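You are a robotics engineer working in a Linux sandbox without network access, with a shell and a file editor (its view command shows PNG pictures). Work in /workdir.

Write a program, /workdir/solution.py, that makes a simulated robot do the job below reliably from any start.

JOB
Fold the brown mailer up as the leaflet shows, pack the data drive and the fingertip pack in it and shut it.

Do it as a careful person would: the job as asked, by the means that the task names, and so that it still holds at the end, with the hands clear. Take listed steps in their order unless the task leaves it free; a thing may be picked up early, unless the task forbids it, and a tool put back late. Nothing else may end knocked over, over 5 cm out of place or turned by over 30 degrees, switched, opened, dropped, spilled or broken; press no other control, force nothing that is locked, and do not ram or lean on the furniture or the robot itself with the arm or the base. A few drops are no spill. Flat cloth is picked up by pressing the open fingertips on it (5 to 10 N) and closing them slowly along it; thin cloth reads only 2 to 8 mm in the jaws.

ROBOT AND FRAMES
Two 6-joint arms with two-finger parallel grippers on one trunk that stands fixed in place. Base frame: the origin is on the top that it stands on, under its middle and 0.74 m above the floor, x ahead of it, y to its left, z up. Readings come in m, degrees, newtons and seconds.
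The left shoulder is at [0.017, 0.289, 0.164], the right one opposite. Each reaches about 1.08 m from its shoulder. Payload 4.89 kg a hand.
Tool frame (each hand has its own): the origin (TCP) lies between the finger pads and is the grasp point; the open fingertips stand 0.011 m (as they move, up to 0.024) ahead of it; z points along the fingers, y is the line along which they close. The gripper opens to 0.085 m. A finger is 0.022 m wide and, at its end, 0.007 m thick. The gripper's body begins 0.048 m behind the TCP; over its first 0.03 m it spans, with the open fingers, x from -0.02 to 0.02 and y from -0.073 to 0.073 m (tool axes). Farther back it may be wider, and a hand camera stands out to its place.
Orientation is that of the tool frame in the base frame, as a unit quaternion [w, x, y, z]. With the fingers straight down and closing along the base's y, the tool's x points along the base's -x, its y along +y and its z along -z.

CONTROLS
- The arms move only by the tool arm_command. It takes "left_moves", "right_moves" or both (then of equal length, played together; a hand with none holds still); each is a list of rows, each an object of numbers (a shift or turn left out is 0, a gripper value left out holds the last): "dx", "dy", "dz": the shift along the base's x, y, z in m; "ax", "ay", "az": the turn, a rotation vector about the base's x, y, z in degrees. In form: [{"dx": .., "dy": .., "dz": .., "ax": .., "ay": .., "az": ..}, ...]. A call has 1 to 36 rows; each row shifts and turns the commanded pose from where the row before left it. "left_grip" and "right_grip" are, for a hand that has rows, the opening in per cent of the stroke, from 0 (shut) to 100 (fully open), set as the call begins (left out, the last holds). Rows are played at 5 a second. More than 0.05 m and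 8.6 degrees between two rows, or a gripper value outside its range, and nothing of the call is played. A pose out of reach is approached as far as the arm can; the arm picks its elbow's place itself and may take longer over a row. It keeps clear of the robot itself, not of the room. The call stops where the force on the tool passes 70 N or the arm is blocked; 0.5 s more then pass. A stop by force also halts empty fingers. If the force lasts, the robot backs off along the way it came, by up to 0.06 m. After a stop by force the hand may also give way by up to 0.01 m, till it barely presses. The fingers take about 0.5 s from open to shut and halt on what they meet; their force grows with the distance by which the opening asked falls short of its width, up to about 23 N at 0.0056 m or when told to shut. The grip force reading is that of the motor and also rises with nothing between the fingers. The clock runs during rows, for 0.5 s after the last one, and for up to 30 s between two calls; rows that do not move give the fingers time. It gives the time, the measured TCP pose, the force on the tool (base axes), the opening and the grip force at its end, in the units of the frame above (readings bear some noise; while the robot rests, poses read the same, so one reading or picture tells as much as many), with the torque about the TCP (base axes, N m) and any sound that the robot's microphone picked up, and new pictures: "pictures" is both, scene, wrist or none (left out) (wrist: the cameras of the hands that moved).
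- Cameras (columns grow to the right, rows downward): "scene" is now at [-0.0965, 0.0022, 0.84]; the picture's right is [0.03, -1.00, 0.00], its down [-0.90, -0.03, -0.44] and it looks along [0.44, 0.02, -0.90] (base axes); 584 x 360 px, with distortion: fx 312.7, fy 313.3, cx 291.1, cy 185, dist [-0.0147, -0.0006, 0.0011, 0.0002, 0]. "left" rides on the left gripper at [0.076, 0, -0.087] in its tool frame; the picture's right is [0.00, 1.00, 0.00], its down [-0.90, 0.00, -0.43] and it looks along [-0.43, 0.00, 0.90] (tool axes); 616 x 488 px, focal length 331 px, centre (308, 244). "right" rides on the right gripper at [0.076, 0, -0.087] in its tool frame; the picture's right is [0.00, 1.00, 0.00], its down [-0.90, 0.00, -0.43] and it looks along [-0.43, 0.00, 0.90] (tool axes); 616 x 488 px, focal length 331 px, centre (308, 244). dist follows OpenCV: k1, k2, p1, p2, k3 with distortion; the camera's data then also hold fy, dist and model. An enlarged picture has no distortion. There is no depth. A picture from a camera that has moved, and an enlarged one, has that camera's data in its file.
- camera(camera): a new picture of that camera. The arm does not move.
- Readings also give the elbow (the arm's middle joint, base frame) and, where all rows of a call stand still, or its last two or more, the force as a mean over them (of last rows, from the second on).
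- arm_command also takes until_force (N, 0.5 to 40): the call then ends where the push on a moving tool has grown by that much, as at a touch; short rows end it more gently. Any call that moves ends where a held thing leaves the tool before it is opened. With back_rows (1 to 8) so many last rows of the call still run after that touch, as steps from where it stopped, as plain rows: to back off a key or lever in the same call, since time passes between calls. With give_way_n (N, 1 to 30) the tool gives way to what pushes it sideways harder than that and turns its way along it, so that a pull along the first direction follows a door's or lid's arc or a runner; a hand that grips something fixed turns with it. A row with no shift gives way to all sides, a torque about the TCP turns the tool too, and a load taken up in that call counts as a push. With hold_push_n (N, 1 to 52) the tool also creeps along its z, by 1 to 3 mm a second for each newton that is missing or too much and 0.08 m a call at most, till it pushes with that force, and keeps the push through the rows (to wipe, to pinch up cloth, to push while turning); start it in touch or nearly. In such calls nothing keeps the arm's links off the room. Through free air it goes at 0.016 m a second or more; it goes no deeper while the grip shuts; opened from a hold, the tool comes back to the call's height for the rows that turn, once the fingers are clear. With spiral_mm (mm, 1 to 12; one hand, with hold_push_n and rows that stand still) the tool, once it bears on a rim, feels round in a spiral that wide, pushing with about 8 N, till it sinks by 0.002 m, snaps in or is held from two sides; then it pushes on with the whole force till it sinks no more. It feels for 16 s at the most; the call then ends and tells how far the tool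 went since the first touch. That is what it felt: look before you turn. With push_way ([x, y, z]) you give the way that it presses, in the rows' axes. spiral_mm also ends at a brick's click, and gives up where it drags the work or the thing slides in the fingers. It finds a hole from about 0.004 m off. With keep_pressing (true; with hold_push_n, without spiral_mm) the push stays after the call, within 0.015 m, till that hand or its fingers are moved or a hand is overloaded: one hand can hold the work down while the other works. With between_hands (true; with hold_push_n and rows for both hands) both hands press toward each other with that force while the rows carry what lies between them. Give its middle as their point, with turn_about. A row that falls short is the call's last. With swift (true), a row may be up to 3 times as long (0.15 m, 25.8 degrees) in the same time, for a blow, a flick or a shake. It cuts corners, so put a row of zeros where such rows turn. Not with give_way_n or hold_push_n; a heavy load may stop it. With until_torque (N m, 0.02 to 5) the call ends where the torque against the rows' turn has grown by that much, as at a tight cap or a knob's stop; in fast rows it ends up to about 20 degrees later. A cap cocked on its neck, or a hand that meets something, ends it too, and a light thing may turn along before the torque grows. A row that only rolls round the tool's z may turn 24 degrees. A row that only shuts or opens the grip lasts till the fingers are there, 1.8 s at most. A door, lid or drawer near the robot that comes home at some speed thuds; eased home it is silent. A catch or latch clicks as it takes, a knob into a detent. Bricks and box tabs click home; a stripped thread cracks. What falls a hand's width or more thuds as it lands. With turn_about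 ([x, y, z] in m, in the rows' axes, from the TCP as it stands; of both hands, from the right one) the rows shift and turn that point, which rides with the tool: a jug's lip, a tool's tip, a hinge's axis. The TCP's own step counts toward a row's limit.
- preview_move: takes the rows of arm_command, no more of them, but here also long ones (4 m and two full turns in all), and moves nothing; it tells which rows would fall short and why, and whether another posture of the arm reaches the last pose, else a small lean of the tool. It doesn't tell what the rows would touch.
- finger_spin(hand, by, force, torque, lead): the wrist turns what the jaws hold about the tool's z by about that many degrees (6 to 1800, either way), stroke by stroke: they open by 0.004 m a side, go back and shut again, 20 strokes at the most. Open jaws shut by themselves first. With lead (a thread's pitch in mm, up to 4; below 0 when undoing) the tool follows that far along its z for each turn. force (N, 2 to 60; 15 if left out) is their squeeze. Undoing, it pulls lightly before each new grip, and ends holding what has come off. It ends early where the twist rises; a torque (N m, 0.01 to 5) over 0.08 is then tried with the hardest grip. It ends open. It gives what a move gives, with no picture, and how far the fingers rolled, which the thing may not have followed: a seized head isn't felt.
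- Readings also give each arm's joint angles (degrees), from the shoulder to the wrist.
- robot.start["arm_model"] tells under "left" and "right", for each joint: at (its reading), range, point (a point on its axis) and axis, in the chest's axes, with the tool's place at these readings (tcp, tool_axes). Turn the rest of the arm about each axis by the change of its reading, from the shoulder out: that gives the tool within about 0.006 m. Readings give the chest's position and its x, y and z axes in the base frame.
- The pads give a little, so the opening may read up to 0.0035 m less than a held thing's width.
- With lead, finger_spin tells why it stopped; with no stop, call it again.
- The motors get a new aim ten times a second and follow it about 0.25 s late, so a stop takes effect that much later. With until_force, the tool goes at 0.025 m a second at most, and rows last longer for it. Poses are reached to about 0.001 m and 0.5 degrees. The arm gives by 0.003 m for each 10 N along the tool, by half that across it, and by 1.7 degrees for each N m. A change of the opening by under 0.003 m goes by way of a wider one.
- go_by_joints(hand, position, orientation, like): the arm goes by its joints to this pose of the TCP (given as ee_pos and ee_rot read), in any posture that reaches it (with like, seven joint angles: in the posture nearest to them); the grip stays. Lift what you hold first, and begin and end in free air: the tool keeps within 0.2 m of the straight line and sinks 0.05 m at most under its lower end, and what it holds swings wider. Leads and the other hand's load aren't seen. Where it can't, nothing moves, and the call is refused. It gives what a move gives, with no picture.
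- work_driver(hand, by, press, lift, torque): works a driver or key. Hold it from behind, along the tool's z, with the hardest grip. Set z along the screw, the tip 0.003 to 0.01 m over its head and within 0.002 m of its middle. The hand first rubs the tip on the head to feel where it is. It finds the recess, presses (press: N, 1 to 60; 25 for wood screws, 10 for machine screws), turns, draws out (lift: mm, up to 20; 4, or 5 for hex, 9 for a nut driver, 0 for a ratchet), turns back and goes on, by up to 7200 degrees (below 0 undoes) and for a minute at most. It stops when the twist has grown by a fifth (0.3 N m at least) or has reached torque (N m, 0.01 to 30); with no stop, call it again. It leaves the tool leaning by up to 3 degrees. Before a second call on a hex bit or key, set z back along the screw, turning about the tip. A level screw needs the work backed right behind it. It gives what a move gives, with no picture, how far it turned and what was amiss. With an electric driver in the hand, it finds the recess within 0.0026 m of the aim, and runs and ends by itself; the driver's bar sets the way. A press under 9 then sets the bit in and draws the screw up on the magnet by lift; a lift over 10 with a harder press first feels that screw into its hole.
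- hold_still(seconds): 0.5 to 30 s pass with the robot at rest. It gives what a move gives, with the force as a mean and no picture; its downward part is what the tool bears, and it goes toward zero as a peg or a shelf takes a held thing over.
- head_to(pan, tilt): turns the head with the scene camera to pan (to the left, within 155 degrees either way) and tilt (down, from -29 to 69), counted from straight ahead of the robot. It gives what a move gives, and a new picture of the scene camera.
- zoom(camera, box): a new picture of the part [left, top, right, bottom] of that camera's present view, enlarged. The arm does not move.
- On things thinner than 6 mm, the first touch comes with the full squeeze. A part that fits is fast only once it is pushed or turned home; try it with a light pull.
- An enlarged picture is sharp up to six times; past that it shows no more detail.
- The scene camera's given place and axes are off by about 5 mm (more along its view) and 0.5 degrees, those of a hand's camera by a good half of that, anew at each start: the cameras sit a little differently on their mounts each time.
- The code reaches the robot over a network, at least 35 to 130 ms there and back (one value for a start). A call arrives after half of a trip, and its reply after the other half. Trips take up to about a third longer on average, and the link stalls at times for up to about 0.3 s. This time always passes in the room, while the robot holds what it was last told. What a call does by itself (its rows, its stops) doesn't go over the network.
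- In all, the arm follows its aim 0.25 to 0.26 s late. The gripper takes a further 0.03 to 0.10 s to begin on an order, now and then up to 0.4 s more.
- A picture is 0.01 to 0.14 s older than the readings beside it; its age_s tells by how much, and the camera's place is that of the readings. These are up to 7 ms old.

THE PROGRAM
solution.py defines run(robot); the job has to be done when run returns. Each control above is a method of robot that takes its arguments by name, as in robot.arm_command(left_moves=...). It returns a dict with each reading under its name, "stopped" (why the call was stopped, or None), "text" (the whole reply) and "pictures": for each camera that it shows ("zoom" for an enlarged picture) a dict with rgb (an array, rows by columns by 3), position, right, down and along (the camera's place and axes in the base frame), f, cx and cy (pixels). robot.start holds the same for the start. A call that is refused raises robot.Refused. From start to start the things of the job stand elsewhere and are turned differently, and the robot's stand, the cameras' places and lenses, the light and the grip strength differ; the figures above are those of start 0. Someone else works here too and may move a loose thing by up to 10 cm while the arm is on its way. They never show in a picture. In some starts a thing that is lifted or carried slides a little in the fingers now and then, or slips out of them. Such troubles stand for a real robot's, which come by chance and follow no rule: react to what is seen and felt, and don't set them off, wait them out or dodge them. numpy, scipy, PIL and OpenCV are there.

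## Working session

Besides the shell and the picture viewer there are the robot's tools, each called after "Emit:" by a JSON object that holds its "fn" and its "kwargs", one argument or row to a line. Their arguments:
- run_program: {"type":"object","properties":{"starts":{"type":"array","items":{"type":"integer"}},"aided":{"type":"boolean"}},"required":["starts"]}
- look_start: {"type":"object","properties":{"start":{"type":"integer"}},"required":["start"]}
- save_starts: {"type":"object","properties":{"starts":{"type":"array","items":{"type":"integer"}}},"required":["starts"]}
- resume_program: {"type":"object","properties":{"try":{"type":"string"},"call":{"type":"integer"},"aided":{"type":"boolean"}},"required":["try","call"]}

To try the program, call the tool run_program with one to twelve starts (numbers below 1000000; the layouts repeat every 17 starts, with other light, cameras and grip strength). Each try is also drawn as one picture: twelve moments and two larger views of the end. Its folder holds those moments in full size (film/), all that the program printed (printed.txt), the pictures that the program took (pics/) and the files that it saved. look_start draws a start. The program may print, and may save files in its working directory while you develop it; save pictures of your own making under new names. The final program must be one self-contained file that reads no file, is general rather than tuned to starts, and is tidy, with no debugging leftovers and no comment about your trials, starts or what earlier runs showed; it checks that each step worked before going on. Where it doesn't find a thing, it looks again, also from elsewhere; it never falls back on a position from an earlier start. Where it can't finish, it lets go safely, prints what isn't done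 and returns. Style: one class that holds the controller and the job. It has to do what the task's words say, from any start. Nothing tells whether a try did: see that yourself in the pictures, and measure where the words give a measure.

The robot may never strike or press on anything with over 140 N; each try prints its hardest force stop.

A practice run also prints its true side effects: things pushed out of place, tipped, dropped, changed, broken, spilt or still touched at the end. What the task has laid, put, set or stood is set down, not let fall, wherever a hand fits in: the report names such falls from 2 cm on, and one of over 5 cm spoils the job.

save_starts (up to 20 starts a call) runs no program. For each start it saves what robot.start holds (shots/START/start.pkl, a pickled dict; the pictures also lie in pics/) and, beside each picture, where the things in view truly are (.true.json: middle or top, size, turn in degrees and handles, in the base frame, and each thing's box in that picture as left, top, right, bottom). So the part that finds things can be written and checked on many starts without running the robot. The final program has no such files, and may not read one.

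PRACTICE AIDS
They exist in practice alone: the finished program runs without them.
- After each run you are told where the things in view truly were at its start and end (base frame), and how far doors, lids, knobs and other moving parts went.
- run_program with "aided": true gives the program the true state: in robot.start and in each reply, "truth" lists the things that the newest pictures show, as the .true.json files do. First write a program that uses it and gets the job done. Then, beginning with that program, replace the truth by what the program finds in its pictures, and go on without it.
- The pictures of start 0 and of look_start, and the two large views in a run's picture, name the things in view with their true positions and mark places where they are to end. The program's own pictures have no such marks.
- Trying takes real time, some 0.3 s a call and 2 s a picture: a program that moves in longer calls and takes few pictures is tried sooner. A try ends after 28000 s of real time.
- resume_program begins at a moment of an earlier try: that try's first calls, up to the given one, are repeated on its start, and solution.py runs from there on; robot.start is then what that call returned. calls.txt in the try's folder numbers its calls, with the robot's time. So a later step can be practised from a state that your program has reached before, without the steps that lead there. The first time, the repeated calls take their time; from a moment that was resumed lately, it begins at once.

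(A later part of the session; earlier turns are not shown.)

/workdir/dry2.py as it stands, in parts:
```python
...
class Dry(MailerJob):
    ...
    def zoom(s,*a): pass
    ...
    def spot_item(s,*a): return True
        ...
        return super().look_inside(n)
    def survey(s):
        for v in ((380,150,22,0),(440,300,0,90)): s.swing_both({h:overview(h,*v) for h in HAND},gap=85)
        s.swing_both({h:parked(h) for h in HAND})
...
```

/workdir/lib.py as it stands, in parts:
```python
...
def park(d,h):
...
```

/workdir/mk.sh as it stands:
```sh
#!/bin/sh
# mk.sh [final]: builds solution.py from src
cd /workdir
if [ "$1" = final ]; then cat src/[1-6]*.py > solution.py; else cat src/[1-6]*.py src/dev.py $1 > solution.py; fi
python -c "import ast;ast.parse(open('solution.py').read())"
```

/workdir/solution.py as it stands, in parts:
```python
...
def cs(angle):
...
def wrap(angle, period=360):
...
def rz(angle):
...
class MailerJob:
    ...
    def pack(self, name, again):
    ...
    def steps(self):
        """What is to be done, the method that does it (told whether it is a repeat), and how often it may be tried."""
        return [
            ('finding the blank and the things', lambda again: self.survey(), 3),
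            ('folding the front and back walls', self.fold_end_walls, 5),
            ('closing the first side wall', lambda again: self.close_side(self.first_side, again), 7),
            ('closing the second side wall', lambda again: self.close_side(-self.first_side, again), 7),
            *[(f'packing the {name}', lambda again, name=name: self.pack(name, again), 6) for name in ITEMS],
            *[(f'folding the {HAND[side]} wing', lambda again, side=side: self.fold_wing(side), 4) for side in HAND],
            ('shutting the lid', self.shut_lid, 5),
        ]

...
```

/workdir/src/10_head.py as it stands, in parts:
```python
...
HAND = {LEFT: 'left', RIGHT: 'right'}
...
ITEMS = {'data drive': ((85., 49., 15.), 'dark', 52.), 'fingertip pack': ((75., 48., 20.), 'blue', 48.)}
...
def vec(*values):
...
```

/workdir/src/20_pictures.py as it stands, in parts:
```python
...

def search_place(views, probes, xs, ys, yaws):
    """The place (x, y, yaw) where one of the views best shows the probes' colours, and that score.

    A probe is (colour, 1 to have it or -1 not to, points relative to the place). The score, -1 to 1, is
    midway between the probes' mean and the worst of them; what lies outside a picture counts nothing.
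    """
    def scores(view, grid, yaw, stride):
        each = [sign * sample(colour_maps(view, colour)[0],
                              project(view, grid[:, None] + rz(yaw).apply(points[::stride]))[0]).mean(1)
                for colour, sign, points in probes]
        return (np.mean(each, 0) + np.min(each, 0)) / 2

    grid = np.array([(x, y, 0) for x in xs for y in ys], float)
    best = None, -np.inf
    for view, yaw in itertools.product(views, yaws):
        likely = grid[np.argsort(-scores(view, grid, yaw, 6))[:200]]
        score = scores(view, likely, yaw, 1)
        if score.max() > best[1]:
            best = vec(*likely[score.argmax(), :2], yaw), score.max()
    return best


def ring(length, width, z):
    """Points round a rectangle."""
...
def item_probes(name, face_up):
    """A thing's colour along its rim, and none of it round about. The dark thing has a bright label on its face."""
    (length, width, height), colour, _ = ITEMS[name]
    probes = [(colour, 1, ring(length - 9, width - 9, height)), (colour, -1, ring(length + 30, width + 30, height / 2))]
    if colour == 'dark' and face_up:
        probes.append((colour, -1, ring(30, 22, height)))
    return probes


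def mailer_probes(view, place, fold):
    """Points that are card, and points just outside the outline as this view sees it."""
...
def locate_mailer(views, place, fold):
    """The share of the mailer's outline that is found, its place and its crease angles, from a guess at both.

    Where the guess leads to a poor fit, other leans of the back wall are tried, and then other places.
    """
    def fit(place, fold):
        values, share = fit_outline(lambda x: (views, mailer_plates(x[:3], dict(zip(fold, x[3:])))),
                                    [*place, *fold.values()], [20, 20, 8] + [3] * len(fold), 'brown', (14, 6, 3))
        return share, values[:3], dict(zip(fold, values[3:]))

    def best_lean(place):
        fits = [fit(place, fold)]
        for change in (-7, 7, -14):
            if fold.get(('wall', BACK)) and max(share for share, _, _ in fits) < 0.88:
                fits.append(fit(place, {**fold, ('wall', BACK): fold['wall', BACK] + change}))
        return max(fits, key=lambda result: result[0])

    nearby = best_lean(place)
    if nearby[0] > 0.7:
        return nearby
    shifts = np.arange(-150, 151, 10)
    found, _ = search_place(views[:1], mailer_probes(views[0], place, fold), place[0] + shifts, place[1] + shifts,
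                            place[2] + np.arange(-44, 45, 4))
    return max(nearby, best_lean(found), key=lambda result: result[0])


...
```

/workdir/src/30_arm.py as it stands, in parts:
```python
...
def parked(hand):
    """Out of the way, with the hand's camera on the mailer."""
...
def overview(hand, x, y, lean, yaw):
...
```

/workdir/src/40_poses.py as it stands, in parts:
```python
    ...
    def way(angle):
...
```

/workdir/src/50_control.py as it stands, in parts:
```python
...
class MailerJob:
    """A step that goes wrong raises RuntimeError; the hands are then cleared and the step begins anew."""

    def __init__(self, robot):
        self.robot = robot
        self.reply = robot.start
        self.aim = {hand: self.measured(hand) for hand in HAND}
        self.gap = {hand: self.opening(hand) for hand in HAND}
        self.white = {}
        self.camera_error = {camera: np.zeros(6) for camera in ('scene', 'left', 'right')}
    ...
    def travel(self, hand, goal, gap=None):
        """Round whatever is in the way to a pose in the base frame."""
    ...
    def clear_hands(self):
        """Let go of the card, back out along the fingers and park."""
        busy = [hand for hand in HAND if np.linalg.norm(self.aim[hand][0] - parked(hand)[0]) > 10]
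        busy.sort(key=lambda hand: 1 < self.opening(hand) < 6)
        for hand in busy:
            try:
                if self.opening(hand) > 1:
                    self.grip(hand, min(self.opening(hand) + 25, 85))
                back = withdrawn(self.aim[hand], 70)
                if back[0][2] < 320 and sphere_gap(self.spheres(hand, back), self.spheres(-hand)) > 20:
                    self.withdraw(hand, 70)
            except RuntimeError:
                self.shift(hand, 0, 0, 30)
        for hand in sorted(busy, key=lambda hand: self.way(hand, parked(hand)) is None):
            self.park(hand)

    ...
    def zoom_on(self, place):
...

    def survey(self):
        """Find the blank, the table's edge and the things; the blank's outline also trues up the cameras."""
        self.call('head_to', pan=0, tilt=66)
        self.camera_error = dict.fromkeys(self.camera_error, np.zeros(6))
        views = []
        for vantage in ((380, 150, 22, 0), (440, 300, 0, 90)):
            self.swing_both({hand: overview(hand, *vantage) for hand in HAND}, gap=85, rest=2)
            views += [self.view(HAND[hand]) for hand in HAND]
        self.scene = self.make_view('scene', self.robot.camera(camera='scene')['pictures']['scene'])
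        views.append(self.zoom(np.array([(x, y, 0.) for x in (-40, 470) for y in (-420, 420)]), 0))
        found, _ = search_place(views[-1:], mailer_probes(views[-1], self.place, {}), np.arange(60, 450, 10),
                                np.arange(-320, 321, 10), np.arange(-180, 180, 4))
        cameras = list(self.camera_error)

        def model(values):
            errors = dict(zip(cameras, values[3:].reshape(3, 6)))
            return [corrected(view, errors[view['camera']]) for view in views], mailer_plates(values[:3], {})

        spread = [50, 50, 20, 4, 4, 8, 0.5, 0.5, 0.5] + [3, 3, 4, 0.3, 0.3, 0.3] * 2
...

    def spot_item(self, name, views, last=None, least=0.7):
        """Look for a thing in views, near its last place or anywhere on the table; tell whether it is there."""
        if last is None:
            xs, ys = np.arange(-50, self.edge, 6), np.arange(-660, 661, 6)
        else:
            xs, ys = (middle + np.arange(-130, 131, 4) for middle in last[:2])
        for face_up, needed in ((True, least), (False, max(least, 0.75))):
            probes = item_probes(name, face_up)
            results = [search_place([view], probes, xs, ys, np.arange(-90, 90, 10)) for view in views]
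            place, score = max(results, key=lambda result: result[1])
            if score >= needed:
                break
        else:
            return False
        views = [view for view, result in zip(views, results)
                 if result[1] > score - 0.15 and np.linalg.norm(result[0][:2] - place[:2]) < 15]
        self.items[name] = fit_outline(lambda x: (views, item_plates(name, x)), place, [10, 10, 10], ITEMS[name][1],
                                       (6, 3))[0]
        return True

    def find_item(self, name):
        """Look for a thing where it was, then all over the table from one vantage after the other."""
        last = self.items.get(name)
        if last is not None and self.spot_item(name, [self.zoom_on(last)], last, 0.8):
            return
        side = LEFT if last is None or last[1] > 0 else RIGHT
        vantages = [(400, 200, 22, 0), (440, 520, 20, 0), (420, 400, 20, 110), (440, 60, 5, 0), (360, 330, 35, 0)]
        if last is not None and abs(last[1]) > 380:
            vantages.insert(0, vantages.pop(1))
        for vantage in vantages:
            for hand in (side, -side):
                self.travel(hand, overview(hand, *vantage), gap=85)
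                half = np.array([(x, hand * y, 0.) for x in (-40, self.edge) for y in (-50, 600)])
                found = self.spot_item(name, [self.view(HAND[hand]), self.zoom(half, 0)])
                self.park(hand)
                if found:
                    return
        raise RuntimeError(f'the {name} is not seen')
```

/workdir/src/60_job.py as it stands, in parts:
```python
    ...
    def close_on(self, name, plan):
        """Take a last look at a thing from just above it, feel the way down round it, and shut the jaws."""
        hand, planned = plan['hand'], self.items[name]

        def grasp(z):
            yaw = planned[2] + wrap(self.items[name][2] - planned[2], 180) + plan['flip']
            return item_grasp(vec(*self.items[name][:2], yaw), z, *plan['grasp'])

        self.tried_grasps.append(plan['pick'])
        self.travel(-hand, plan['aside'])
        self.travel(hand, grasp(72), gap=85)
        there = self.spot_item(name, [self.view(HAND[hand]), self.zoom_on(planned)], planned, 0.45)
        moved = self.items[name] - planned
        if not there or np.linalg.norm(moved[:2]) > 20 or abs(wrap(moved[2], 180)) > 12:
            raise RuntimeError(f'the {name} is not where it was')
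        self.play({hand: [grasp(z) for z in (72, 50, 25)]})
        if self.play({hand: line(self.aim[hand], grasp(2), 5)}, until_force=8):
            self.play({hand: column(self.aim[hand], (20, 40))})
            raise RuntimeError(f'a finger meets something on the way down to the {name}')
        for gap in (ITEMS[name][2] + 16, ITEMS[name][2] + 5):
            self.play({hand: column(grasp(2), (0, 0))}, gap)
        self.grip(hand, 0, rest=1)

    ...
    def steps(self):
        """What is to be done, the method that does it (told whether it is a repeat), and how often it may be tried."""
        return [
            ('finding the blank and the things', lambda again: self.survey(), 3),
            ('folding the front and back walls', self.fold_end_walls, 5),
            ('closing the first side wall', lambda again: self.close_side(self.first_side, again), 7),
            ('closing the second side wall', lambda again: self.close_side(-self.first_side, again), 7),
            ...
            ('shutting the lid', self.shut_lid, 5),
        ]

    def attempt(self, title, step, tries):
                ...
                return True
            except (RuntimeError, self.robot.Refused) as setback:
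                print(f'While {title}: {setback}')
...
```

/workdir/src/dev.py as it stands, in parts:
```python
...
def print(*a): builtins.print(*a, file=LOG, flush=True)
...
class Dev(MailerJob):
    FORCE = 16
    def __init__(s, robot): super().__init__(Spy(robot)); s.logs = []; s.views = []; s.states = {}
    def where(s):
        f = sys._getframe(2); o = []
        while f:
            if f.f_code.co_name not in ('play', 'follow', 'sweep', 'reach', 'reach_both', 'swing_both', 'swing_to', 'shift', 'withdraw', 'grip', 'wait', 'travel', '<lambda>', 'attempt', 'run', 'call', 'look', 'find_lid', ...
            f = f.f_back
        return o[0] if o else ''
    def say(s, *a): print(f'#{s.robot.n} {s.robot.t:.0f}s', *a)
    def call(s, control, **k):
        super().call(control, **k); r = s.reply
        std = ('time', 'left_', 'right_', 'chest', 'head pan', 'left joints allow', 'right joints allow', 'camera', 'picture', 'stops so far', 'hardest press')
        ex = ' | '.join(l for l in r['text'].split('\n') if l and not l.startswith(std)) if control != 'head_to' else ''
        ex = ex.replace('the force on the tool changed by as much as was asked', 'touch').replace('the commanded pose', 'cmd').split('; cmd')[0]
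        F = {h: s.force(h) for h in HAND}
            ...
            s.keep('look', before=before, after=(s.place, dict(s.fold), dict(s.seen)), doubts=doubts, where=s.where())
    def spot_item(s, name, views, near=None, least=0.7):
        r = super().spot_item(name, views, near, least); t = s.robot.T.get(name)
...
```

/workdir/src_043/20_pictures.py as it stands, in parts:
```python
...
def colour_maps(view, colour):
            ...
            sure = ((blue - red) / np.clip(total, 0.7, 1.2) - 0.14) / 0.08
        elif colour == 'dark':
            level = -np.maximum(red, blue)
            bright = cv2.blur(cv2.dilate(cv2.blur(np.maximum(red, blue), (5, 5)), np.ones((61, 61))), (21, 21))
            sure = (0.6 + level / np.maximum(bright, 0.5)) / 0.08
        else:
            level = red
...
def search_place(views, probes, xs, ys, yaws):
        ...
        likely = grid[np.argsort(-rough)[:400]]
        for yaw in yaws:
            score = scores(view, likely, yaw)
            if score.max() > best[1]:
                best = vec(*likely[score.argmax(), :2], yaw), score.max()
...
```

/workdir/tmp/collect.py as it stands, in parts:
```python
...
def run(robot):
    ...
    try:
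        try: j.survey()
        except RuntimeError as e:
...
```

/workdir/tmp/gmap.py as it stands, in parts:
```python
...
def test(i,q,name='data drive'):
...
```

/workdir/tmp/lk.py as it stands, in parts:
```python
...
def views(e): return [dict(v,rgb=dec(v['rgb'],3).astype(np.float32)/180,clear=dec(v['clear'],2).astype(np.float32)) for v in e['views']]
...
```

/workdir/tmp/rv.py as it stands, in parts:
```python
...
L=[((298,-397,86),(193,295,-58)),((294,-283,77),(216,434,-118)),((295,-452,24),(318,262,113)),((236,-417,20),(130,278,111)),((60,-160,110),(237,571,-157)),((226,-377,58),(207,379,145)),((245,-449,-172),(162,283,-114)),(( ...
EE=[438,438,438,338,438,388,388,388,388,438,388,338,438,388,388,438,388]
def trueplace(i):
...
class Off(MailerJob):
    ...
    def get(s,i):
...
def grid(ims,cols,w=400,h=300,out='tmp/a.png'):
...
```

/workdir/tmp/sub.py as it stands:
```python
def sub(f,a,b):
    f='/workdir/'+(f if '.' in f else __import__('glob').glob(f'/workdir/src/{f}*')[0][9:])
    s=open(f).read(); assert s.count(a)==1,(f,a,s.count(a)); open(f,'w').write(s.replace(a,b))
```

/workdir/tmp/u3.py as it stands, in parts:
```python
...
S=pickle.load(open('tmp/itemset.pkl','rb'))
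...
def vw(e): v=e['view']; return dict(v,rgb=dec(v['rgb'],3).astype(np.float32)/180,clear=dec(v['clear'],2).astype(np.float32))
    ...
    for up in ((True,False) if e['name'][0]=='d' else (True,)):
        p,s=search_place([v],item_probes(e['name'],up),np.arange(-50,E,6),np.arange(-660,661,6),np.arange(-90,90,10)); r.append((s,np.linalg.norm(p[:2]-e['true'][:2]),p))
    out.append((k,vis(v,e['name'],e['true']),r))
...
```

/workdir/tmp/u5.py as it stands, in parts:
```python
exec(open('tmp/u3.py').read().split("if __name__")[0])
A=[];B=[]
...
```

View /workdir/tmp/a.png

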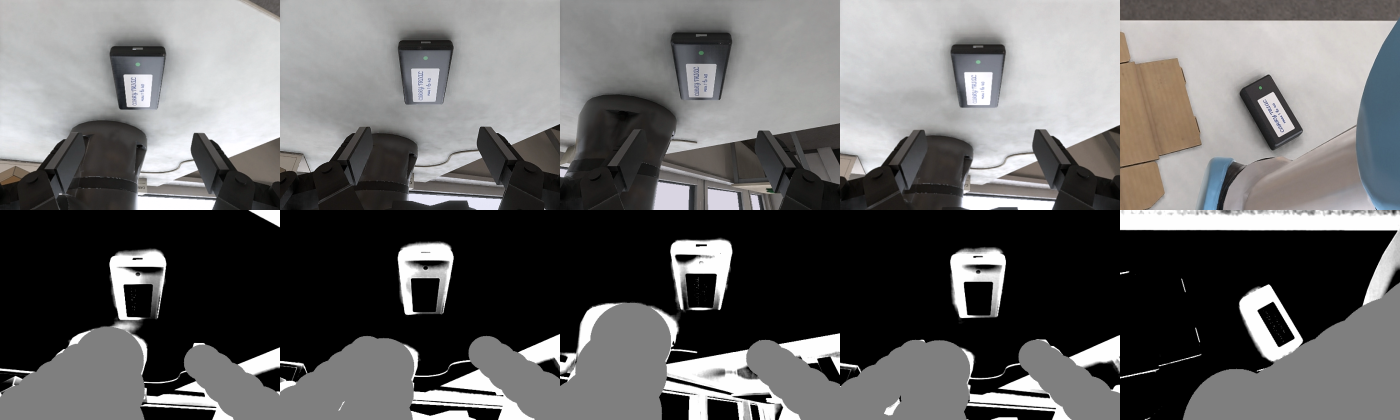

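```bash
cd /workdir; python - <<'EOF'
exec(open('tmp/sub.py').read())
sub('20','''    if colour == 'dark' and face_up:
        probes.append((colour, -1, ring(30, 22, height)))
''','''    if colour == 'dark':
        probes.append(('blue', -1, rim))
        if face_up:
            probes.append((colour, -1, ring(30, 22, height)))
''')
sub('20','''    probes = [(colour, 1, ring(length - 9, width - 9, height)), (colour, -1, ring(length + 30, width + 30, height / 2))]
''','''    rim = ring(length - 9, width - 9, height)
    probes = [(colour, 1, rim), (colour, -1, ring(length + 30, width + 30, height / 2))]
''')
sub('50','''        """Let go of the card, back out along the fingers and park."""
''','''        """Let go of the card, back out along the fingers and park. Till the table is found they are clear anyway."""
        if self.edge is None:
            return
''')
sub('50','''    def survey(self):''','''    def survey(self, again):''')
sub('50','''        self.call('head_to', pan=0, tilt=66)
''','''        self.call('head_to', pan=0, tilt=63 if again else 66)
''')
sub('50','''        for vantage in ((380, 150, 22, 0), (440, 300, 0, 90)):
            self.swing_both({hand: overview(hand, *vantage) for hand in HAND}, gap=85, rest=2)
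''','''        for x, y, lean, yaw in ((380, 150, 22, 0), (440, 300, 0, 90)):
            self.swing_both({hand: overview(hand, x, y + 50 * again, lean, yaw) for hand in HAND}, gap=85, rest=2)
''')
sub('60','''lambda again: self.survey(), 3)''','''self.survey, 3)''')
sub('50','''    def spot_item(self, name, views, last=None, least=0.7):''','''    def spot_item(self, name, views, last=None, least=0.8):''')
sub('50','''max(least, 0.75)''','''max(least, 0.7)''')
sub('50','''[self.zoom_on(last)], last, 0.8):''','''[self.zoom_on(last)], last):''')
sub('50','''        """Look for a thing where it was, then all over the table from one vantage after the other."""
''','''        """Look for a thing where it was, then all over the table from one vantage after the other.

        If no view shows it plainly, the best of them all will do.
        """
''')
sub('50','''        for vantage in vantages:
            for hand in (side, -side):
                self.travel(hand, overview(hand, *vantage), gap=85)
                half = np.array([(x, hand * y, 0.) for x in (-40, self.edge) for y in (-50, 600)])
                found = self.spot_item(name, [self.view(HAND[hand]), self.zoom(half, 0)])
                self.park(hand)
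                if found:
                    return
        raise RuntimeError(f'the {name} is not seen')
''','''        views = []
        for hand, vantage in itertools.product((side, -side), vantages):
            if not self.way(hand, overview(hand, *vantage)):
                continue
            self.travel(hand, overview(hand, *vantage), gap=85)
            half = np.array([(x, hand * y, 0.) for x in (-40, self.edge) for y in (-50, 600)])
            views += [self.view(HAND[hand]), self.zoom(half, 0)]
            self.park(hand)
            if self.spot_item(name, views[-2:]):
                return
        if not self.spot_item(name, views, least=0.55):
            raise RuntimeError(f'the {name} is not seen')
''')
sub('60','planned, 0.45)','planned, 0.4)')
sub('60','''            except (RuntimeError, self.robot.Refused) as setback:''','''            except Exception as setback:''')
sub('50','''    """A step that goes wrong raises RuntimeError; the hands are then cleared and the step begins anew."""''','''    """A step that goes wrong raises an exception; the hands are then cleared and the step begins anew."""''')
sub('50','''        found, _ = search_place(views[-1:], mailer_probes(views[-1], self.place, {}), np.arange(60, 450, 10),''','''        found, _ = search_place(views[-1], mailer_probes(views[-1], self.place, {}), np.arange(60, 450, 10),''')
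sub('50','search_place([view], probes','search_place(view, probes')
sub('20','search_place(views[:1], mailer_probes','search_place(views[0], mailer_probes')
sub('20','''def search_place(views, probes, xs, ys, yaws):
    """The place (x, y, yaw) where one of the views best shows''','''def search_place(view, probes, xs, ys, yaws):
    """The place (x, y, yaw) where the view best shows''')
sub('20','def scores(view, grid, yaw, stride)','def scores(grid, yaw, stride)')
sub('20','''    for view, yaw in itertools.product(views, yaws):
        likely = grid[np.argsort(-scores(view, grid, yaw, 6))[:200]]
        score = scores(view, likely, yaw, 1)''','''    for yaw in yaws:
        likely = grid[np.argsort(-scores(grid, yaw, 6))[:200]]
        score = scores(likely, yaw, 1)''')
import re
for f,a,b in (('src/dev.py','def survey(s):\n        super().survey();','def survey(s, again):\n        super().survey(again);'),('src/dev.py','least=0.7','least=0.8'),('dry2.py','def survey(s):','def survey(s,again=False):'),('tmp/collect.py','j.survey()','j.survey(False)'),('tmp/u3.py','search_place([v]','search_place(v')):
    t=open(f).read(); assert a in t,(f,a); open(f,'w').write(t.replace(a,b))
EOF
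cat > tmp/u6.py <<'EOF'
exec(open('tmp/rv.py').read())
class R(Off):
    def call(s,*a,**k): pass
    def swing_both(s,*a,**k): pass
    def nxt(s,*a): s.k+=1; return Off.get(s,s.k-1)
    view=zoom=nxt
    def find_item(s,n): print('  missed',n)
for n in map(int,sys.argv[1:]):
    j=R(n); j.k=0; t=time.time()
    class rb:
        def camera(camera):
            r=j.raw[j.k]; j.k+=1; return dict(pictures=dict(scene=dict(r['picture'],rgb=cv2.imdecode(r['picture']['png'],1))))
    j.robot=rb; j.survey(False)
    print(n,j.place-trueplace(n),j.edge-EE[n%17],[(j.items[k]-vec(*L[n%17][i]))[:2] for i,k in enumerate(ITEMS) if k in j.items],round(time.time()-t))
    for i,name in enumerate(ITEMS):
        o=[]
        for k in range(len(j.raw)):
            p,s=search_place(j.get(k),item_probes(name,True),np.arange(-50,j.edge,6),np.arange(-660,661,6),np.arange(-90,90,10)); d=np.linalg.norm(p[:2]-L[n%17][i][:2])
            if s>.35: o.append(f'{k}:{s:.2f}'+(f'!{d:.0f}' if d>9 else ''))
        print('  ',name[:4],*o)
EOF
python tmp/u6.py 1019 & python tmp/u6.py 1021 1018; wait
```

```text
1019 [-0.15 -0.89  0.39] 0.0 [array([ 0.16, -1.92]), array([-0.44, -0.41])] 16
   data 1:1.00 3:0.94 4:0.92 5:0.93 15:0.40!929 16:1.00 17:0.92 18:1.00 19:0.39 20:1.00 21:0.68 23:0.97 24:1.00 25:0.87
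   fing 0:1.00 2:1.00 3:0.71!20 4:0.68 5:0.69 6:1.00 7:0.98 8:0.77 9:0.51!14 10:0.97 11:0.47 13:1.00 14:1.00 15:0.61 21:0.37!871
1021 [ 0.15  0.5  -0.27] 1.0 [array([-0.19, -0.31]), array([0.47, 0.76])] 19
   data 1:0.96 2:0.36 3:0.92 4:0.94 5:1.00 8:0.53!737 10:0.41!737 14:0.40!758 16:0.95 17:0.99 18:0.95 19:0.87 20:0.90 21:1.00 22:0.85 23:1.00 24:0.97 25:1.00
   fing 0:0.99 2:0.63 4:0.76 5:0.71 6:0.96 7:0.73 8:0.78 10:0.85 13:0.96 14:0.93
1018 [-1.95 -0.02 -0.19] -1.0 [array([-0.99, -0.83]), array([-1.34,  1.09])] 22
   data 1:0.94 2:0.39!91 3:1.00 4:0.79 5:0.80 7:0.42!1010 10:0.41!732 13:0.39!1004 14:0.37!1008 16:0.84 17:0.85 18:0.92 20:1.00 21:0.46 23:0.92 24:0.98 25:0.66
   fing 0:1.00 2:1.00 3:0.49!29 4:0.74 5:0.76 6:1.00 7:1.00 8:0.86 9:0.36!296 10:0.99 11:0.35!296 13:1.00 14:1.00 15:0.61 19:0.35!915 21:0.37!911
```

```bash
cd /workdir; cat > tmp/u7.py <<'EOF'
exec(open('tmp/u3.py').read().split("if __name__")[0])
j=Off(1021); V=[j.get(i) for i in range(len(j.raw))]
views=[V[i] for i in (8,10,14,2)]+[vw(S[k]) for k in (954,531,195,240,717,546,345,966,252)]
for v in views:
    o=[]
    for up in (True,False):
        pr=item_probes('data drive',up)
        for P in (pr,[p for p in pr if p[0]!='blue']):
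            p,s=search_place(v,P,np.arange(-50,388,6),np.arange(-660,661,6),np.arange(-90,90,10)); o.append(f'{s:.2f} {p[:2]}')
    print(*o,sep=' | ')
EOF
python tmp/u7.py
```

```text
0.51 [226. 450.] | 0.57 [226. 438.] | 0.44 [226. 450.] | 0.51 [220. 444.]
0.40 [220. 450.] | 0.46 [226. 432.] | 0.43 [ 310. -264.] | 0.42 [ 316. -264.]
0.42 [154. 462.] | 0.37 [220. 444.] | 0.45 [112. 456.] | 0.43 [ 94. 378.]
0.38 [ 298. -288.] | 0.37 [ 298. -288.] | 0.55 [ 304. -264.] | 0.54 [ 304. -264.]
0.30 [-44. 420.] | 0.51 [280. 354.] | 0.44 [52. -6.] | 0.53 [280. 354.]
0.34 [  82. -258.] | 0.47 [280. 354.] | 0.46 [-38. -12.] | 0.47 [52.  6.]
0.39 [ 298. -450.] | 0.46 [316. 246.] | 0.52 [ 304. -444.] | 0.55 [316. 258.]
0.27 [-44. 396.] | 0.46 [280. 354.] | 0.44 [52.  6.] | 0.52 [52.  6.]
0.26 [ 148. -186.] | 0.44 [196. 300.] | 0.41 [ 112. -252.] | 0.42 [202. 306.]
0.48 [382. -48.] | 0.42 [382. -48.] | 0.44 [382. -48.] | 0.39 [112. 408.]
0.27 [376. 432.] | 0.39 [196. 282.] | 0.63 [ 310. -270.] | 0.58 [ 310. -270.]
0.39 [ 376. -612.] | 0.32 [ 376. -612.] | 0.65 [ 376. -636.] | 0.58 [ 376. -636.]
0.37 [ 376. -612.] | 0.29 [ 376. -612.] | 0.62 [ 376. -636.] | 0.55 [ 376. -636.]
```

```bash
cd /workdir; sed -i 's/max(least, 0.7))/max(least, 0.75))/' src/50_control.py; grep -n "max(least" src/50_control.py; cat > tmp/u8.py <<'EOF'
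import sys; sys.argv=['x']
exec(open('dry2.py').read().split("if __name__")[0])
for i in (0,3,5):
    j=Dry(i); j.survey()
    for again in (0,1,1):
        for x,y,l,w in ((380,150,22,0),(440,300,0,90)): j.swing_both({h:overview(h,x,y+50*again,l,w) for h in HAND},gap=85)
    j.swing_both({h:parked(h) for h in HAND}); print(j.bad,j.wall)
EOF
python tmp/u8.py; FAST=1 python dry2.py 1; ./mk.sh
```

```text
289:        for face_up, needed in ((True, least), (False, max(least, 0.75))):
{} {'': 186}
{} {'': 250}
{} {'': 236}
1 438 [269. 108. -14.] side 1 y -30 n57 way []; f:L(45, 0, 0, 0)t180->[300. 405.   0.]; d:R(25, 180, 0, 0)t0->[339. -35.   0.]; f:L(25, 180, 0, 0)t0->[339.  35.   0.] 253 calls 623s cpu 9 
   wall [(33, 'shut_lid'), (52, 'tuck_in'), (78, 'fold_end_walls'), (83, 'fold_wing')]
```

Emit:
{"fn": "run_program", "kwargs": {
  "starts": [1018,1019,1021],
  "aided": true
}}

```text
start 1018: the program ran to its end; ended at 868 s after 393 calls; force stops 0; side effects: none; picture: runs/057_start1018/film.png
truly, at the start (base frame, m): brown mailer middle [0.281, 0.009, 0.002], turned 118.0 degrees; data drive middle [0.227, -0.351, 0.008], turned 53.0 degrees; brown mailer inside top [0.277, 0.007, 0.003], turned 118.0 degrees; fingertip pack middle [0.2, 0.316, 0.01], turned -92.0 degrees; brown mailer left inner wall middle [0.378, -0.176, 0.002], turned to 0.0 degrees (shut 90.0, open 0.0); brown mailer left front ear middle [0.429, -0.065, 0.002], turned to -0.0 degrees (shut 90.0, open 0.0); brown mailer left wall top middle [0.362, -0.146, 0.002], turned to 0.0 degrees (shut 90.0, open 0.0); brown mailer left outer wall middle [0.346, -0.115, 0.002], turned to 0.0 degrees (shut 90.0, open 0.0); brown mailer left back ear middle [0.258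, -0.155, 0.002], turned to 0.0 degrees (shut 90.0, open 0.0); brown mailer front wall middle [0.367, 0.055, 0.002], turned to 0.0 degrees (shut 90.0, open 0.0)
truly, at the end (base frame, m): brown mailer middle [0.358, 0.0, 0.002], turned 90.0 degrees; brown mailer left wall top middle [0.358, -0.106, 0.065], turned to 88.6 degrees (shut 90.0, open 0.0); brown mailer right wall top middle [0.359, 0.105, 0.064], turned to 93.9 degrees (shut 90.0, open 0.0); brown mailer left outer wall middle [0.358, -0.109, 0.033], turned to 89.6 degrees (shut 90.0, open 0.0); brown mailer right outer wall middle [0.359, 0.108, 0.033], turned to 89.6 degrees (shut 90.0, open 0.0); brown mailer left lid wing middle [0.359, -0.096, 0.039], turned to 93.1 degrees (shut 90.0, open 0.0); brown mailer left inner wall middle [0.358, -0.102, 0.034], turned to 90.8 degrees (shut 90.0, open 0.0); brown mailer right lid wing middle [0.36, 0.095, 0.039], turned to 93.4 degrees (shut 90.0, open 0.0); brown mailer right inner wall middle [0.359, 0.101, 0.033], turned to 85.4 degrees (shut 90.0, open 0.0); brown mailer lid middle [0.358, 0.0, 0.063], turned to 90.3 degrees (shut 90.0, open 0.0); brown mailer tuck flap middle [0.422, -0.001, 0.033], turned to 89.3 degrees (shut 90.0, open 0.0); brown mailer front wall middle [0.426, -0.001, 0.033], turned to 88.5 degrees (shut 90.0, open 0.0); brown mailer back wall middle [0.293, 0.0, 0.033], turned to 91.2 degrees (shut 90.0, open 0.0)
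truly, parts that move: brown mailer left inner wall turns from 90 (shut) to 0 (open) degrees: 0 at the start, 0 to 108.7 on the way, 90.8 at the end; brown mailer left front ear turns from 90 (shut) to 0 (open) degrees: -0 at the start, -5.3 to 151 on the way, 89.6 at the end; brown mailer left wall top turns from 90 (shut) to 0 (open) degrees: 0 at the start, -0.3 to 98.9 on the way, 88.6 at the end; brown mailer left outer wall turns from 90 (shut) to 0 (open) degrees: 0 at the start, -3.8 to 90.4 on the way, 89.6 at the end; brown mailer left back ear turns from 90 (shut) to 0 (open) degrees: 0 at the start, -28.9 to 146.7 on the way, 89.6 at the end; brown mailer front wall turns from 90 (shut) to 0 (open) degrees: 0 at the start, 0 to 133.2 on the way, 88.5 at the end; brown mailer right front ear turns from 90 (shut) to 0 (open) degrees: -0 at the start, -0 to 148.3 on the way, 89.6 at the end; brown mailer right outer wall turns from 90 (shut) to 0 (open) degrees: 0 at the start, -0.5 to 90.4 on the way, 89.6 at the end

start 1019: the program ran to its end; ended at 707 s after 320 calls; force stops 0; side effects: none; picture: runs/057_start1019/film.png
truly, at the start (base frame, m): brown mailer middle [0.255, -0.044, 0.002], turned 102.0 degrees; data drive middle [0.276, -0.39, 0.008], turned 60.0 degrees; brown mailer inside top [0.251, -0.045, 0.003], turned 102.0 degrees; fingertip pack middle [0.19, 0.277, 0.01], turned -52.0 degrees; brown mailer front wall middle [0.351, -0.023, 0.002], turned to 0.0 degrees (shut 90.0, open 0.0); brown mailer right front ear middle [0.321, 0.108, 0.002], turned to -0.0 degrees (shut 90.0, open 0.0); brown mailer left inner wall middle [0.3, -0.248, 0.002], turned to 0.0 degrees (shut 90.0, open 0.0); brown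 mailer left front ear middle [0.378, -0.155, 0.002], turned to -0.0 degrees (shut 90.0, open 0.0); brown mailer left wall top middle [0.293, -0.215, 0.002], turned to 0.0 degrees (shut 90.0, open 0.0)
truly, at the end (base frame, m): brown mailer middle [0.31, 0.002, 0.002], turned 90.0 degrees; brown mailer right wall top middle [0.31, 0.107, 0.064], turned to 93.2 degrees (shut 90.0, open 0.0); brown mailer left wall top middle [0.31, -0.104, 0.065], turned to 88.5 degrees (shut 90.0, open 0.0); brown mailer right outer wall middle [0.31, 0.11, 0.033], turned to 89.6 degrees (shut 90.0, open 0.0); brown mailer left outer wall middle [0.31, -0.107, 0.033], turned to 89.6 degrees (shut 90.0, open 0.0); brown mailer right lid wing middle [0.311, 0.097, 0.04], turned to 93.2 degrees (shut 90.0, open 0.0); brown mailer right inner wall middle [0.31, 0.103, 0.033], turned to 86.1 degrees (shut 90.0, open 0.0); brown mailer left lid wing middle [0.311, -0.095, 0.04], turned to 92.0 degrees (shut 90.0, open 0.0); brown mailer left inner wall middle [0.31, -0.1, 0.034], turned to 90.9 degrees (shut 90.0, open 0.0); brown mailer lid middle [0.31, 0.002, 0.064], turned to 89.6 degrees (shut 90.0, open 0.0); brown mailer tuck flap middle [0.374, 0.001, 0.034], turned to 90.0 degrees (shut 90.0, open 0.0); brown mailer front wall middle [0.377, 0.001, 0.033], turned to 88.9 degrees (shut 90.0, open 0.0); brown mailer back wall middle [0.244, 0.002, 0.033], turned to 91.2 degrees (shut 90.0, open 0.0)
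truly, parts that move: brown mailer front wall turns from 90 (shut) to 0 (open) degrees: 0 at the start, -0.6 to 134.1 on the way, 88.9 at the end; brown mailer right front ear turns from 90 (shut) to 0 (open) degrees: -0 at the start, -0 to 152.2 on the way, 89.6 at the end; brown mailer left inner wall turns from 90 (shut) to 0 (open) degrees: 0 at the start, 0 to 108.1 on the way, 90.9 at the end; brown mailer left front ear turns from 90 (shut) to 0 (open) degrees: -0 at the start, -2.1 to 151 on the way, 89.6 at the end; brown mailer left wall top turns from 90 (shut) to 0 (open) degrees: 0 at the start, 0 to 98.6 on the way, 88.5 at the end; brown mailer left outer wall turns from 90 (shut) to 0 (open) degrees: 0 at the start, -2.1 to 90.4 on the way, 89.6 at the end; brown mailer right wall top turns from 90 (shut) to 0 (open) degrees: 0 at the start, 0 to 99.3 on the way, 93.2 at the end; brown mailer right outer wall turns from 90 (shut) to 0 (open) degrees: 0 at the start, -1.1 to 90.4 on the way, 89.6 at the end

start 1021: the program ran to its end; ended at 844 s after 390 calls; force stops 0; side effects: none; picture: runs/057_start1021/film.png
truly, at the start (base frame, m): brown mailer middle [0.269, 0.108, 0.002], turned 76.0 degrees; data drive middle [0.294, -0.283, 0.008], turned 77.0 degrees; brown mailer inside top [0.265, 0.109, 0.003], turned 76.0 degrees; fingertip pack middle [0.216, 0.434, 0.01], turned -118.0 degrees; brown mailer front wall middle [0.364, 0.084, 0.002], turned to 0.0 degrees (shut 90.0, open 0.0); brown mailer left front ear middle [0.33, -0.046, 0.002], turned to -0.0 degrees (shut 90.0, open 0.0); brown mailer right front ear middle [0.396, 0.215, 0.002], turned to -0.0 degrees (shut 90.0, open 0.0); brown mailer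 left outer wall middle [0.235, -0.027, 0.002], turned to 0.0 degrees (shut 90.0, open 0.0); brown mailer left wall top middle [0.226, -0.061, 0.002], turned to 0.0 degrees (shut 90.0, open 0.0); brown mailer left inner wall middle [0.218, -0.094, 0.002], turned to 0.0 degrees (shut 90.0, open 0.0); brown mailer right outer wall middle [0.303, 0.244, 0.002], turned to 0.0 degrees (shut 90.0, open 0.0); brown mailer right wall top middle [0.312, 0.278, 0.002], turned to 0.0 degrees (shut 90.0, open 0.0); brown mailer back wall middle [0.174, 0.133, 0.002], turned to -0.0 degrees (shut 90.0, open 0.0); brown mailer right inner wall middle [0.32, 0.311, 0.002], turned to 0.0 degrees (shut 90.0, open 0.0); brown mailer left back ear middle [0.142, 0.002, 0.002], turned to 0.0 degrees (shut 90.0, open 0.0); brown mailer right back ear middle [0.208, 0.263, 0.002], turned to 0.0 degrees (shut 90.0, open 0.0)
truly, at the end (base frame, m): brown mailer middle [0.366, -0.003, 0.002], turned 89.0 degrees; brown mailer left wall top middle [0.364, -0.108, 0.064], turned to 93.1 degrees (shut 90.0, open 0.0); brown mailer right wall top middle [0.368, 0.102, 0.065], turned to 88.7 degrees (shut 90.0, open 0.0); brown mailer left outer wall middle [0.364, -0.111, 0.033], turned to 89.6 degrees (shut 90.0, open 0.0); brown mailer right outer wall middle [0.368, 0.106, 0.033], turned to 89.6 degrees (shut 90.0, open 0.0); brown mailer left lid wing middle [0.365, -0.099, 0.04], turned to 92.7 degrees (shut 90.0, open 0.0); brown mailer left inner wall middle [0.364, -0.104, 0.033], turned to 86.3 degrees (shut 90.0, open 0.0); brown mailer right lid wing middle [0.369, 0.093, 0.04], turned to 91.3 degrees (shut 90.0, open 0.0); brown mailer right inner wall middle [0.368, 0.098, 0.034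], turned to 90.6 degrees (shut 90.0, open 0.0); brown mailer lid middle [0.366, -0.003, 0.063], turned to 89.8 degrees (shut 90.0, open 0.0); brown mailer tuck flap middle [0.43, -0.004, 0.034], turned to 89.8 degrees (shut 90.0, open 0.0); brown mailer front wall middle [0.433, -0.004, 0.033], turned to 88.6 degrees (shut 90.0, open 0.0); brown mailer back wall middle [0.3, -0.002, 0.033], turned to 91.2 degrees (shut 90.0, open 0.0)
truly, parts that move: brown mailer front wall turns from 90 (shut) to 0 (open) degrees: 0 at the start, -0.6 to 133.9 on the way, 88.6 at the end; brown mailer left front ear turns from 90 (shut) to 0 (open) degrees: -0 at the start, -0 to 147.4 on the way, 89.6 at the end; brown mailer right front ear turns from 90 (shut) to 0 (open) degrees: -0 at the start, -1.8 to 152.6 on the way, 89.6 at the end; brown mailer left outer wall turns from 90 (shut) to 0 (open) degrees: 0 at the start, -0.6 to 90.4 on the way, 89.6 at the end; brown mailer left wall top turns from 90 (shut) to 0 (open) degrees: 0 at the start, 0 to 98.8 on the way, 93.1 at the end; brown mailer left inner wall turns from 90 (shut) to 0 (open) degrees: 0 at the start, 0 to 109.8 on the way, 86.3 at the end; brown mailer right outer wall turns from 90 (shut) to 0 (open) degrees: 0 at the start, -3.9 to 90.4 on the way, 89.6 at the end; brown mailer right wall top turns from 90 (shut) to 0 (open) degrees: 0 at the start, -0.2 to 99 on the way, 88.7 at the end
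```

```bash
cd /workdir; ./mk.sh final; cp solution.py tmp/final_058.py; rm -rf src_058; cp -r src src_058; for s in 1018 1021; do grep -E " I |While|transfer|inside|mailer is|end cpu" runs/057_start$s/log.txt | cut -c1-150; echo; done; grep -h -o " q[0-9.]*" runs/057_*/log.txt | sort | head -5 | tr '\n' ' '; awk 'length>120' solution.py | wc -l
```

```text
#9 11s I survey:1056 data True true [ 227. -351.   53.] err [-1. -1.  0.] tilt 0 z 0.008
#9 11s I survey:1056 fing True true [200. 316. -92.] err [-1.  1.  0.] tilt 0 z 0.01
#186 439s transfer data -1 (25, 180, 0, 0) 0 [337. -35.  -0.]
#191 452s I close_on:1166 data True true [ 227. -351.   53.] err [2. 3. 0.] tilt 0 z 0.008
While packing the data drive: the data drive caught on something on its way down
#230 538s inside data None (array([ 229., -350.,    8.]), 53.0, 0)
#231 538s I find_item:1088 data False true [ 229. -350.   53.] err [-0.  2.  0.] tilt 0 z 0.008
#235 549s I find_item:1102 data True true [ 229. -350.   53.] err [-2. -2.  1.] tilt 0 z 0.008
#235 549s transfer data -1 (25, 0, 0, 0) 0 [339. -35.  -0.]
#239 556s I close_on:1166 data True true [ 229. -350.   53.] err [-0. -2.  0.] tilt 0 z 0.008
While packing the data drive: the data drive is not in the jaws
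#256 588s inside data None (array([ 226., -258.,    8.]), 53.0, 0)
#257 588s I find_item:1088 data False true [ 226. -258.   53.] err [  3. -94.   0.] tilt 0 z 0.008
#261 599s I find_item:1102 data True true [ 226. -258.   53.] err [-2. -1.  0.] tilt 0 z 0.008
#261 599s transfer data -1 (20, 0, 0, 0) 0 [339. -35.  -0.]
#265 606s I close_on:1166 data True true [ 226. -258.   53.] err [-1. -1. -1.] tilt 0 z 0.008
#279 635s inside data [ -2. -34.] (array([341., -34.,  11.]), 0.0, 0)
#282 635s transfer fing 1 (35, 180, -8, 0) 0 [340.  35.  -0.]
#287 648s I close_on:1166 fing True true [200. 316. -92.] err [-0. -1.  0.] tilt 0 z 0.01
#302 689s inside fing [-9. 34.] (array([337.,  35.,  13.]), 0.0, 0)
The mailer is folded, packed and shut.
#393 867s end cpu 76

#9 12s I survey:1056 data True true [ 294. -283.   77.] err [-0. -1. -0.] tilt 0 z 0.008
#9 12s I survey:1056 fing True true [ 216.  434. -118.] err [ 0.  1. -0.] tilt 0 z 0.01
#14 32s I find_item:1088 fing False true [ 216.  434. -118.] err [ 0.  1. -0.] tilt 0 z 0.01
#18 44s I find_item:1102 fing False true [ 216.  434. -118.] err [ 0.  1. -0.] tilt 0 z 0.01
#22 57s I find_item:1102 fing True true [ 216.  434. -118.] err [ 0.  0. -0.] tilt 0 z 0.01
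#22 57s transfer fing 1 (45, 0, 0, 0) 0 [300. 405.   0.]
#26 64s I close_on:1166 fing True true [ 198.  377. -120.] err [ 8. 22.  0.] tilt 0 z 0.01
While folding the front and back walls: the fingertip pack is not where it was
#33 71s I find_item:1088 fing False true [ 190.  350. -120.] err [16. 49.  0.] tilt 0 z 0.01
#37 84s I find_item:1102 fing False true [ 190.  350. -120.] err [16. 49.  0.] tilt 0 z 0.01
#41 96s I find_item:1102 fing True true [ 190.  350. -120.] err [ 6. -3. -0.] tilt 0 z 0.01
#41 96s transfer fing 1 (48, 0, 18, 12) 180 [300. 405.   0.]
#45 103s I close_on:1166 fing True true [ 190.  350. -120.] err [ 0.  0. -0.] tilt 0 z 0.01
While folding the front and back walls: a pose is out of reach
#53 112s I find_item:1088 fing False true [ 190.  350. -120.] err [ 0.  0. -0.] tilt 0 z 0.01
#57 127s I find_item:1102 fing True true [ 190.  350. -120.] err [-1.  2. -0.] tilt 0 z 0.01
#57 127s transfer fing 1 (48, 0, 18, 24) 180 [300. 405.   0.]
#61 134s I close_on:1166 fing True true [ 190.  350. -120.] err [ 0.  0. -0.] tilt 0 z 0.01
#74 157s I find_item:1088 fing False true [293. 411. -19.] err [ 7. -6. 19.] tilt 0 z 0.01
#78 165s I find_item:1102 fing True true [293. 411. -19.] err [ 1.  1. -0.] tilt 0 z 0.01
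#258 568s transfer data -1 (25, 180, 0, 0) 0 [340. -36.  -0.]
#263 580s I close_on:1166 data True true [ 294. -283.   77.] err [-0.  4.  0.] tilt 0 z 0.008
#278 620s inside data [ -1. -37.] (array([336., -38.,  11.]), 0.0, 0)
#281 620s transfer fing 1 (25, 180, 0, 0) 0 [341.  32.  -0.]
#286 632s I close_on:1166 fing True true [293. 411. -19.] err [ 1.  0. -0.] tilt 0 z 0.01
#301 672s inside fing [-4. 33.] (array([341.,  30.,  13.]), 0.0, 0)
The mailer is folded, packed and shut.
#390 844s end cpu 82

 q0.68  q0.69  q0.82  q0.85  q0.87 0
```

```bash
cd /workdir; awk '/^#(18[0-9]|19[0-9]|2[0-2][0-9]) /' runs/057_start1018/log.txt | cut -c1-200; echo; awk '/^#(4[5-9]|5[0-3]) /' runs/057_start1021/log.txt | cut -c1-260; grep -h -E " q0.6" runs/057_*/log.txt | cut -c1-200
```

```text
#186 439s L square_up:1420 [341.   0.  -0.] moved [-1.  0. -0.] err [-2. -1. -0.] q0.94 I+85/92
#186 439s transfer data -1 (25, 180, 0, 0) 0 [337. -35.  -0.]
#191 452s I close_on:1166 data True true [ 227. -351.   53.] err [2. 3. 0.] tilt 0 z 0.008
#200 474s f lower:1187 stopped in row 3 (right hand): touch
#203 487s f lower:1187 stopped in row 2 (right hand): touch
#212 503s L square_up:1420 [331.  41.  -1.] moved [-10.  41.  -0.] err [-1. -1. -1.] q0.96 
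#215 508s L hold_front_wall:1412 [331.  42.  -0.] moved [-0.  0.  0.] err [-1. -0. -0.] q0.91 
#219 516s L hold_front_wall:1416 [327.  42.  -0.] moved [-4.  0. -0.] err [-2.  0. -0.] q0.90 
#226 525s L square_up:1428 [343.  -0.  -0.] moved [ 1. -0. -0.] err [-2. -0. -0.] q0.93 

#45 103s I close_on:1166 fing True true [ 190.  350. -120.] err [ 0.  0. -0.] tilt 0 z 0.01
#46 105s f close_on:1170 left hand out of reach, approached as far as the arm can: row 2 (row 2: the arm would meet the robot's body; short by 0.01 m and 0.0 degrees)
#52 112s L fold_end_walls:1346 [269. 108. -14.] moved [-0.  0. -0.] err [ 0.  0. -0.] q0.95 
#52 112s turn 1 [376. -30. -90.] 58 []
#53 112s I find_item:1088 fing False true [ 190.  350. -120.] err [ 0.  0. -0.] tilt 0 z 0.01
#81 203s L close_side:1525 [356.  -1.  50.] moved [ 1.  1. -0.] err [-0.  1.  0.] q0.69 fe-88 be-85 BW77
#36 72s L fold_end_walls:1374 [322.  28.  88.] moved [ 0. -0. -0.] err [-0. -0.  0.] q0.68 fe-4 be-3
```

```bash
cd /workdir; python - <<'EOF'
exec(open('tmp/sub.py').read())
sub('60','self.fold_end_walls, 5)','self.fold_end_walls, 8)')
sub('60','self.pack(name, again), 6)','self.pack(name, again), 8)')
EOF
./mk.sh final; cp solution.py tmp/final_058.py; rm -rf src_058; cp -r src src_058
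cat > tmp/gmap2.py <<'EOF'
import sys,signal
args=sys.argv[1:]
exec(open('tmp/gmap.py').read().split("print(test(15")[0])
class TO(BaseException): pass
def h(*a): raise TO()
signal.signal(signal.SIGVTALRM,h)
rng=np.random.default_rng(int(args[0]))
for k in range(int(args[1])):
    while True:
        i=int(rng.integers(17)); n=int(rng.integers(2)); q=vec(*L[i][n]); a,r=rng.uniform(0,360),rng.uniform(35,100); q+=vec(*(r*np.array(cs(a))),rng.uniform(-8,8))
        name=list(ITEMS)[n]; sg=np.sign(q[1]); rim=rz(q[2]).apply(ring(*ITEMS[name][0][:2],2))+vec(*q[:2],0)
        dr=np.hypot(rim[:,0]-60,rim[:,1]-420*sg).min(); d=np.hypot(q[0]-60,q[1]-420*sg)
        if dr>63 and np.hypot(*rim[:,:2].T).min()>55 and q[0]<EE[i]-20: break
    rad=np.degrees(np.arctan2(q[1]-420*sg,q[0]-60))
    signal.setitimer(signal.ITIMER_VIRTUAL,50)
    try: r=test(i,q,name)
    except TO: r=('-- timeout',50)
    signal.setitimer(signal.ITIMER_VIRTUAL,0)
    print(i,name[:4],q.round().tolist(),round(d),round(dr),'bearing',round(-sg*rad),'yaw-rel',round(wrap(q[2]-rad,180)),r[0],round(r[1]),flush=True)
EOF
nohup nice python tmp/gmap2.py 1 400 > tmp/gmap2.txt 2>&1 &
```

```text
(no output)
```

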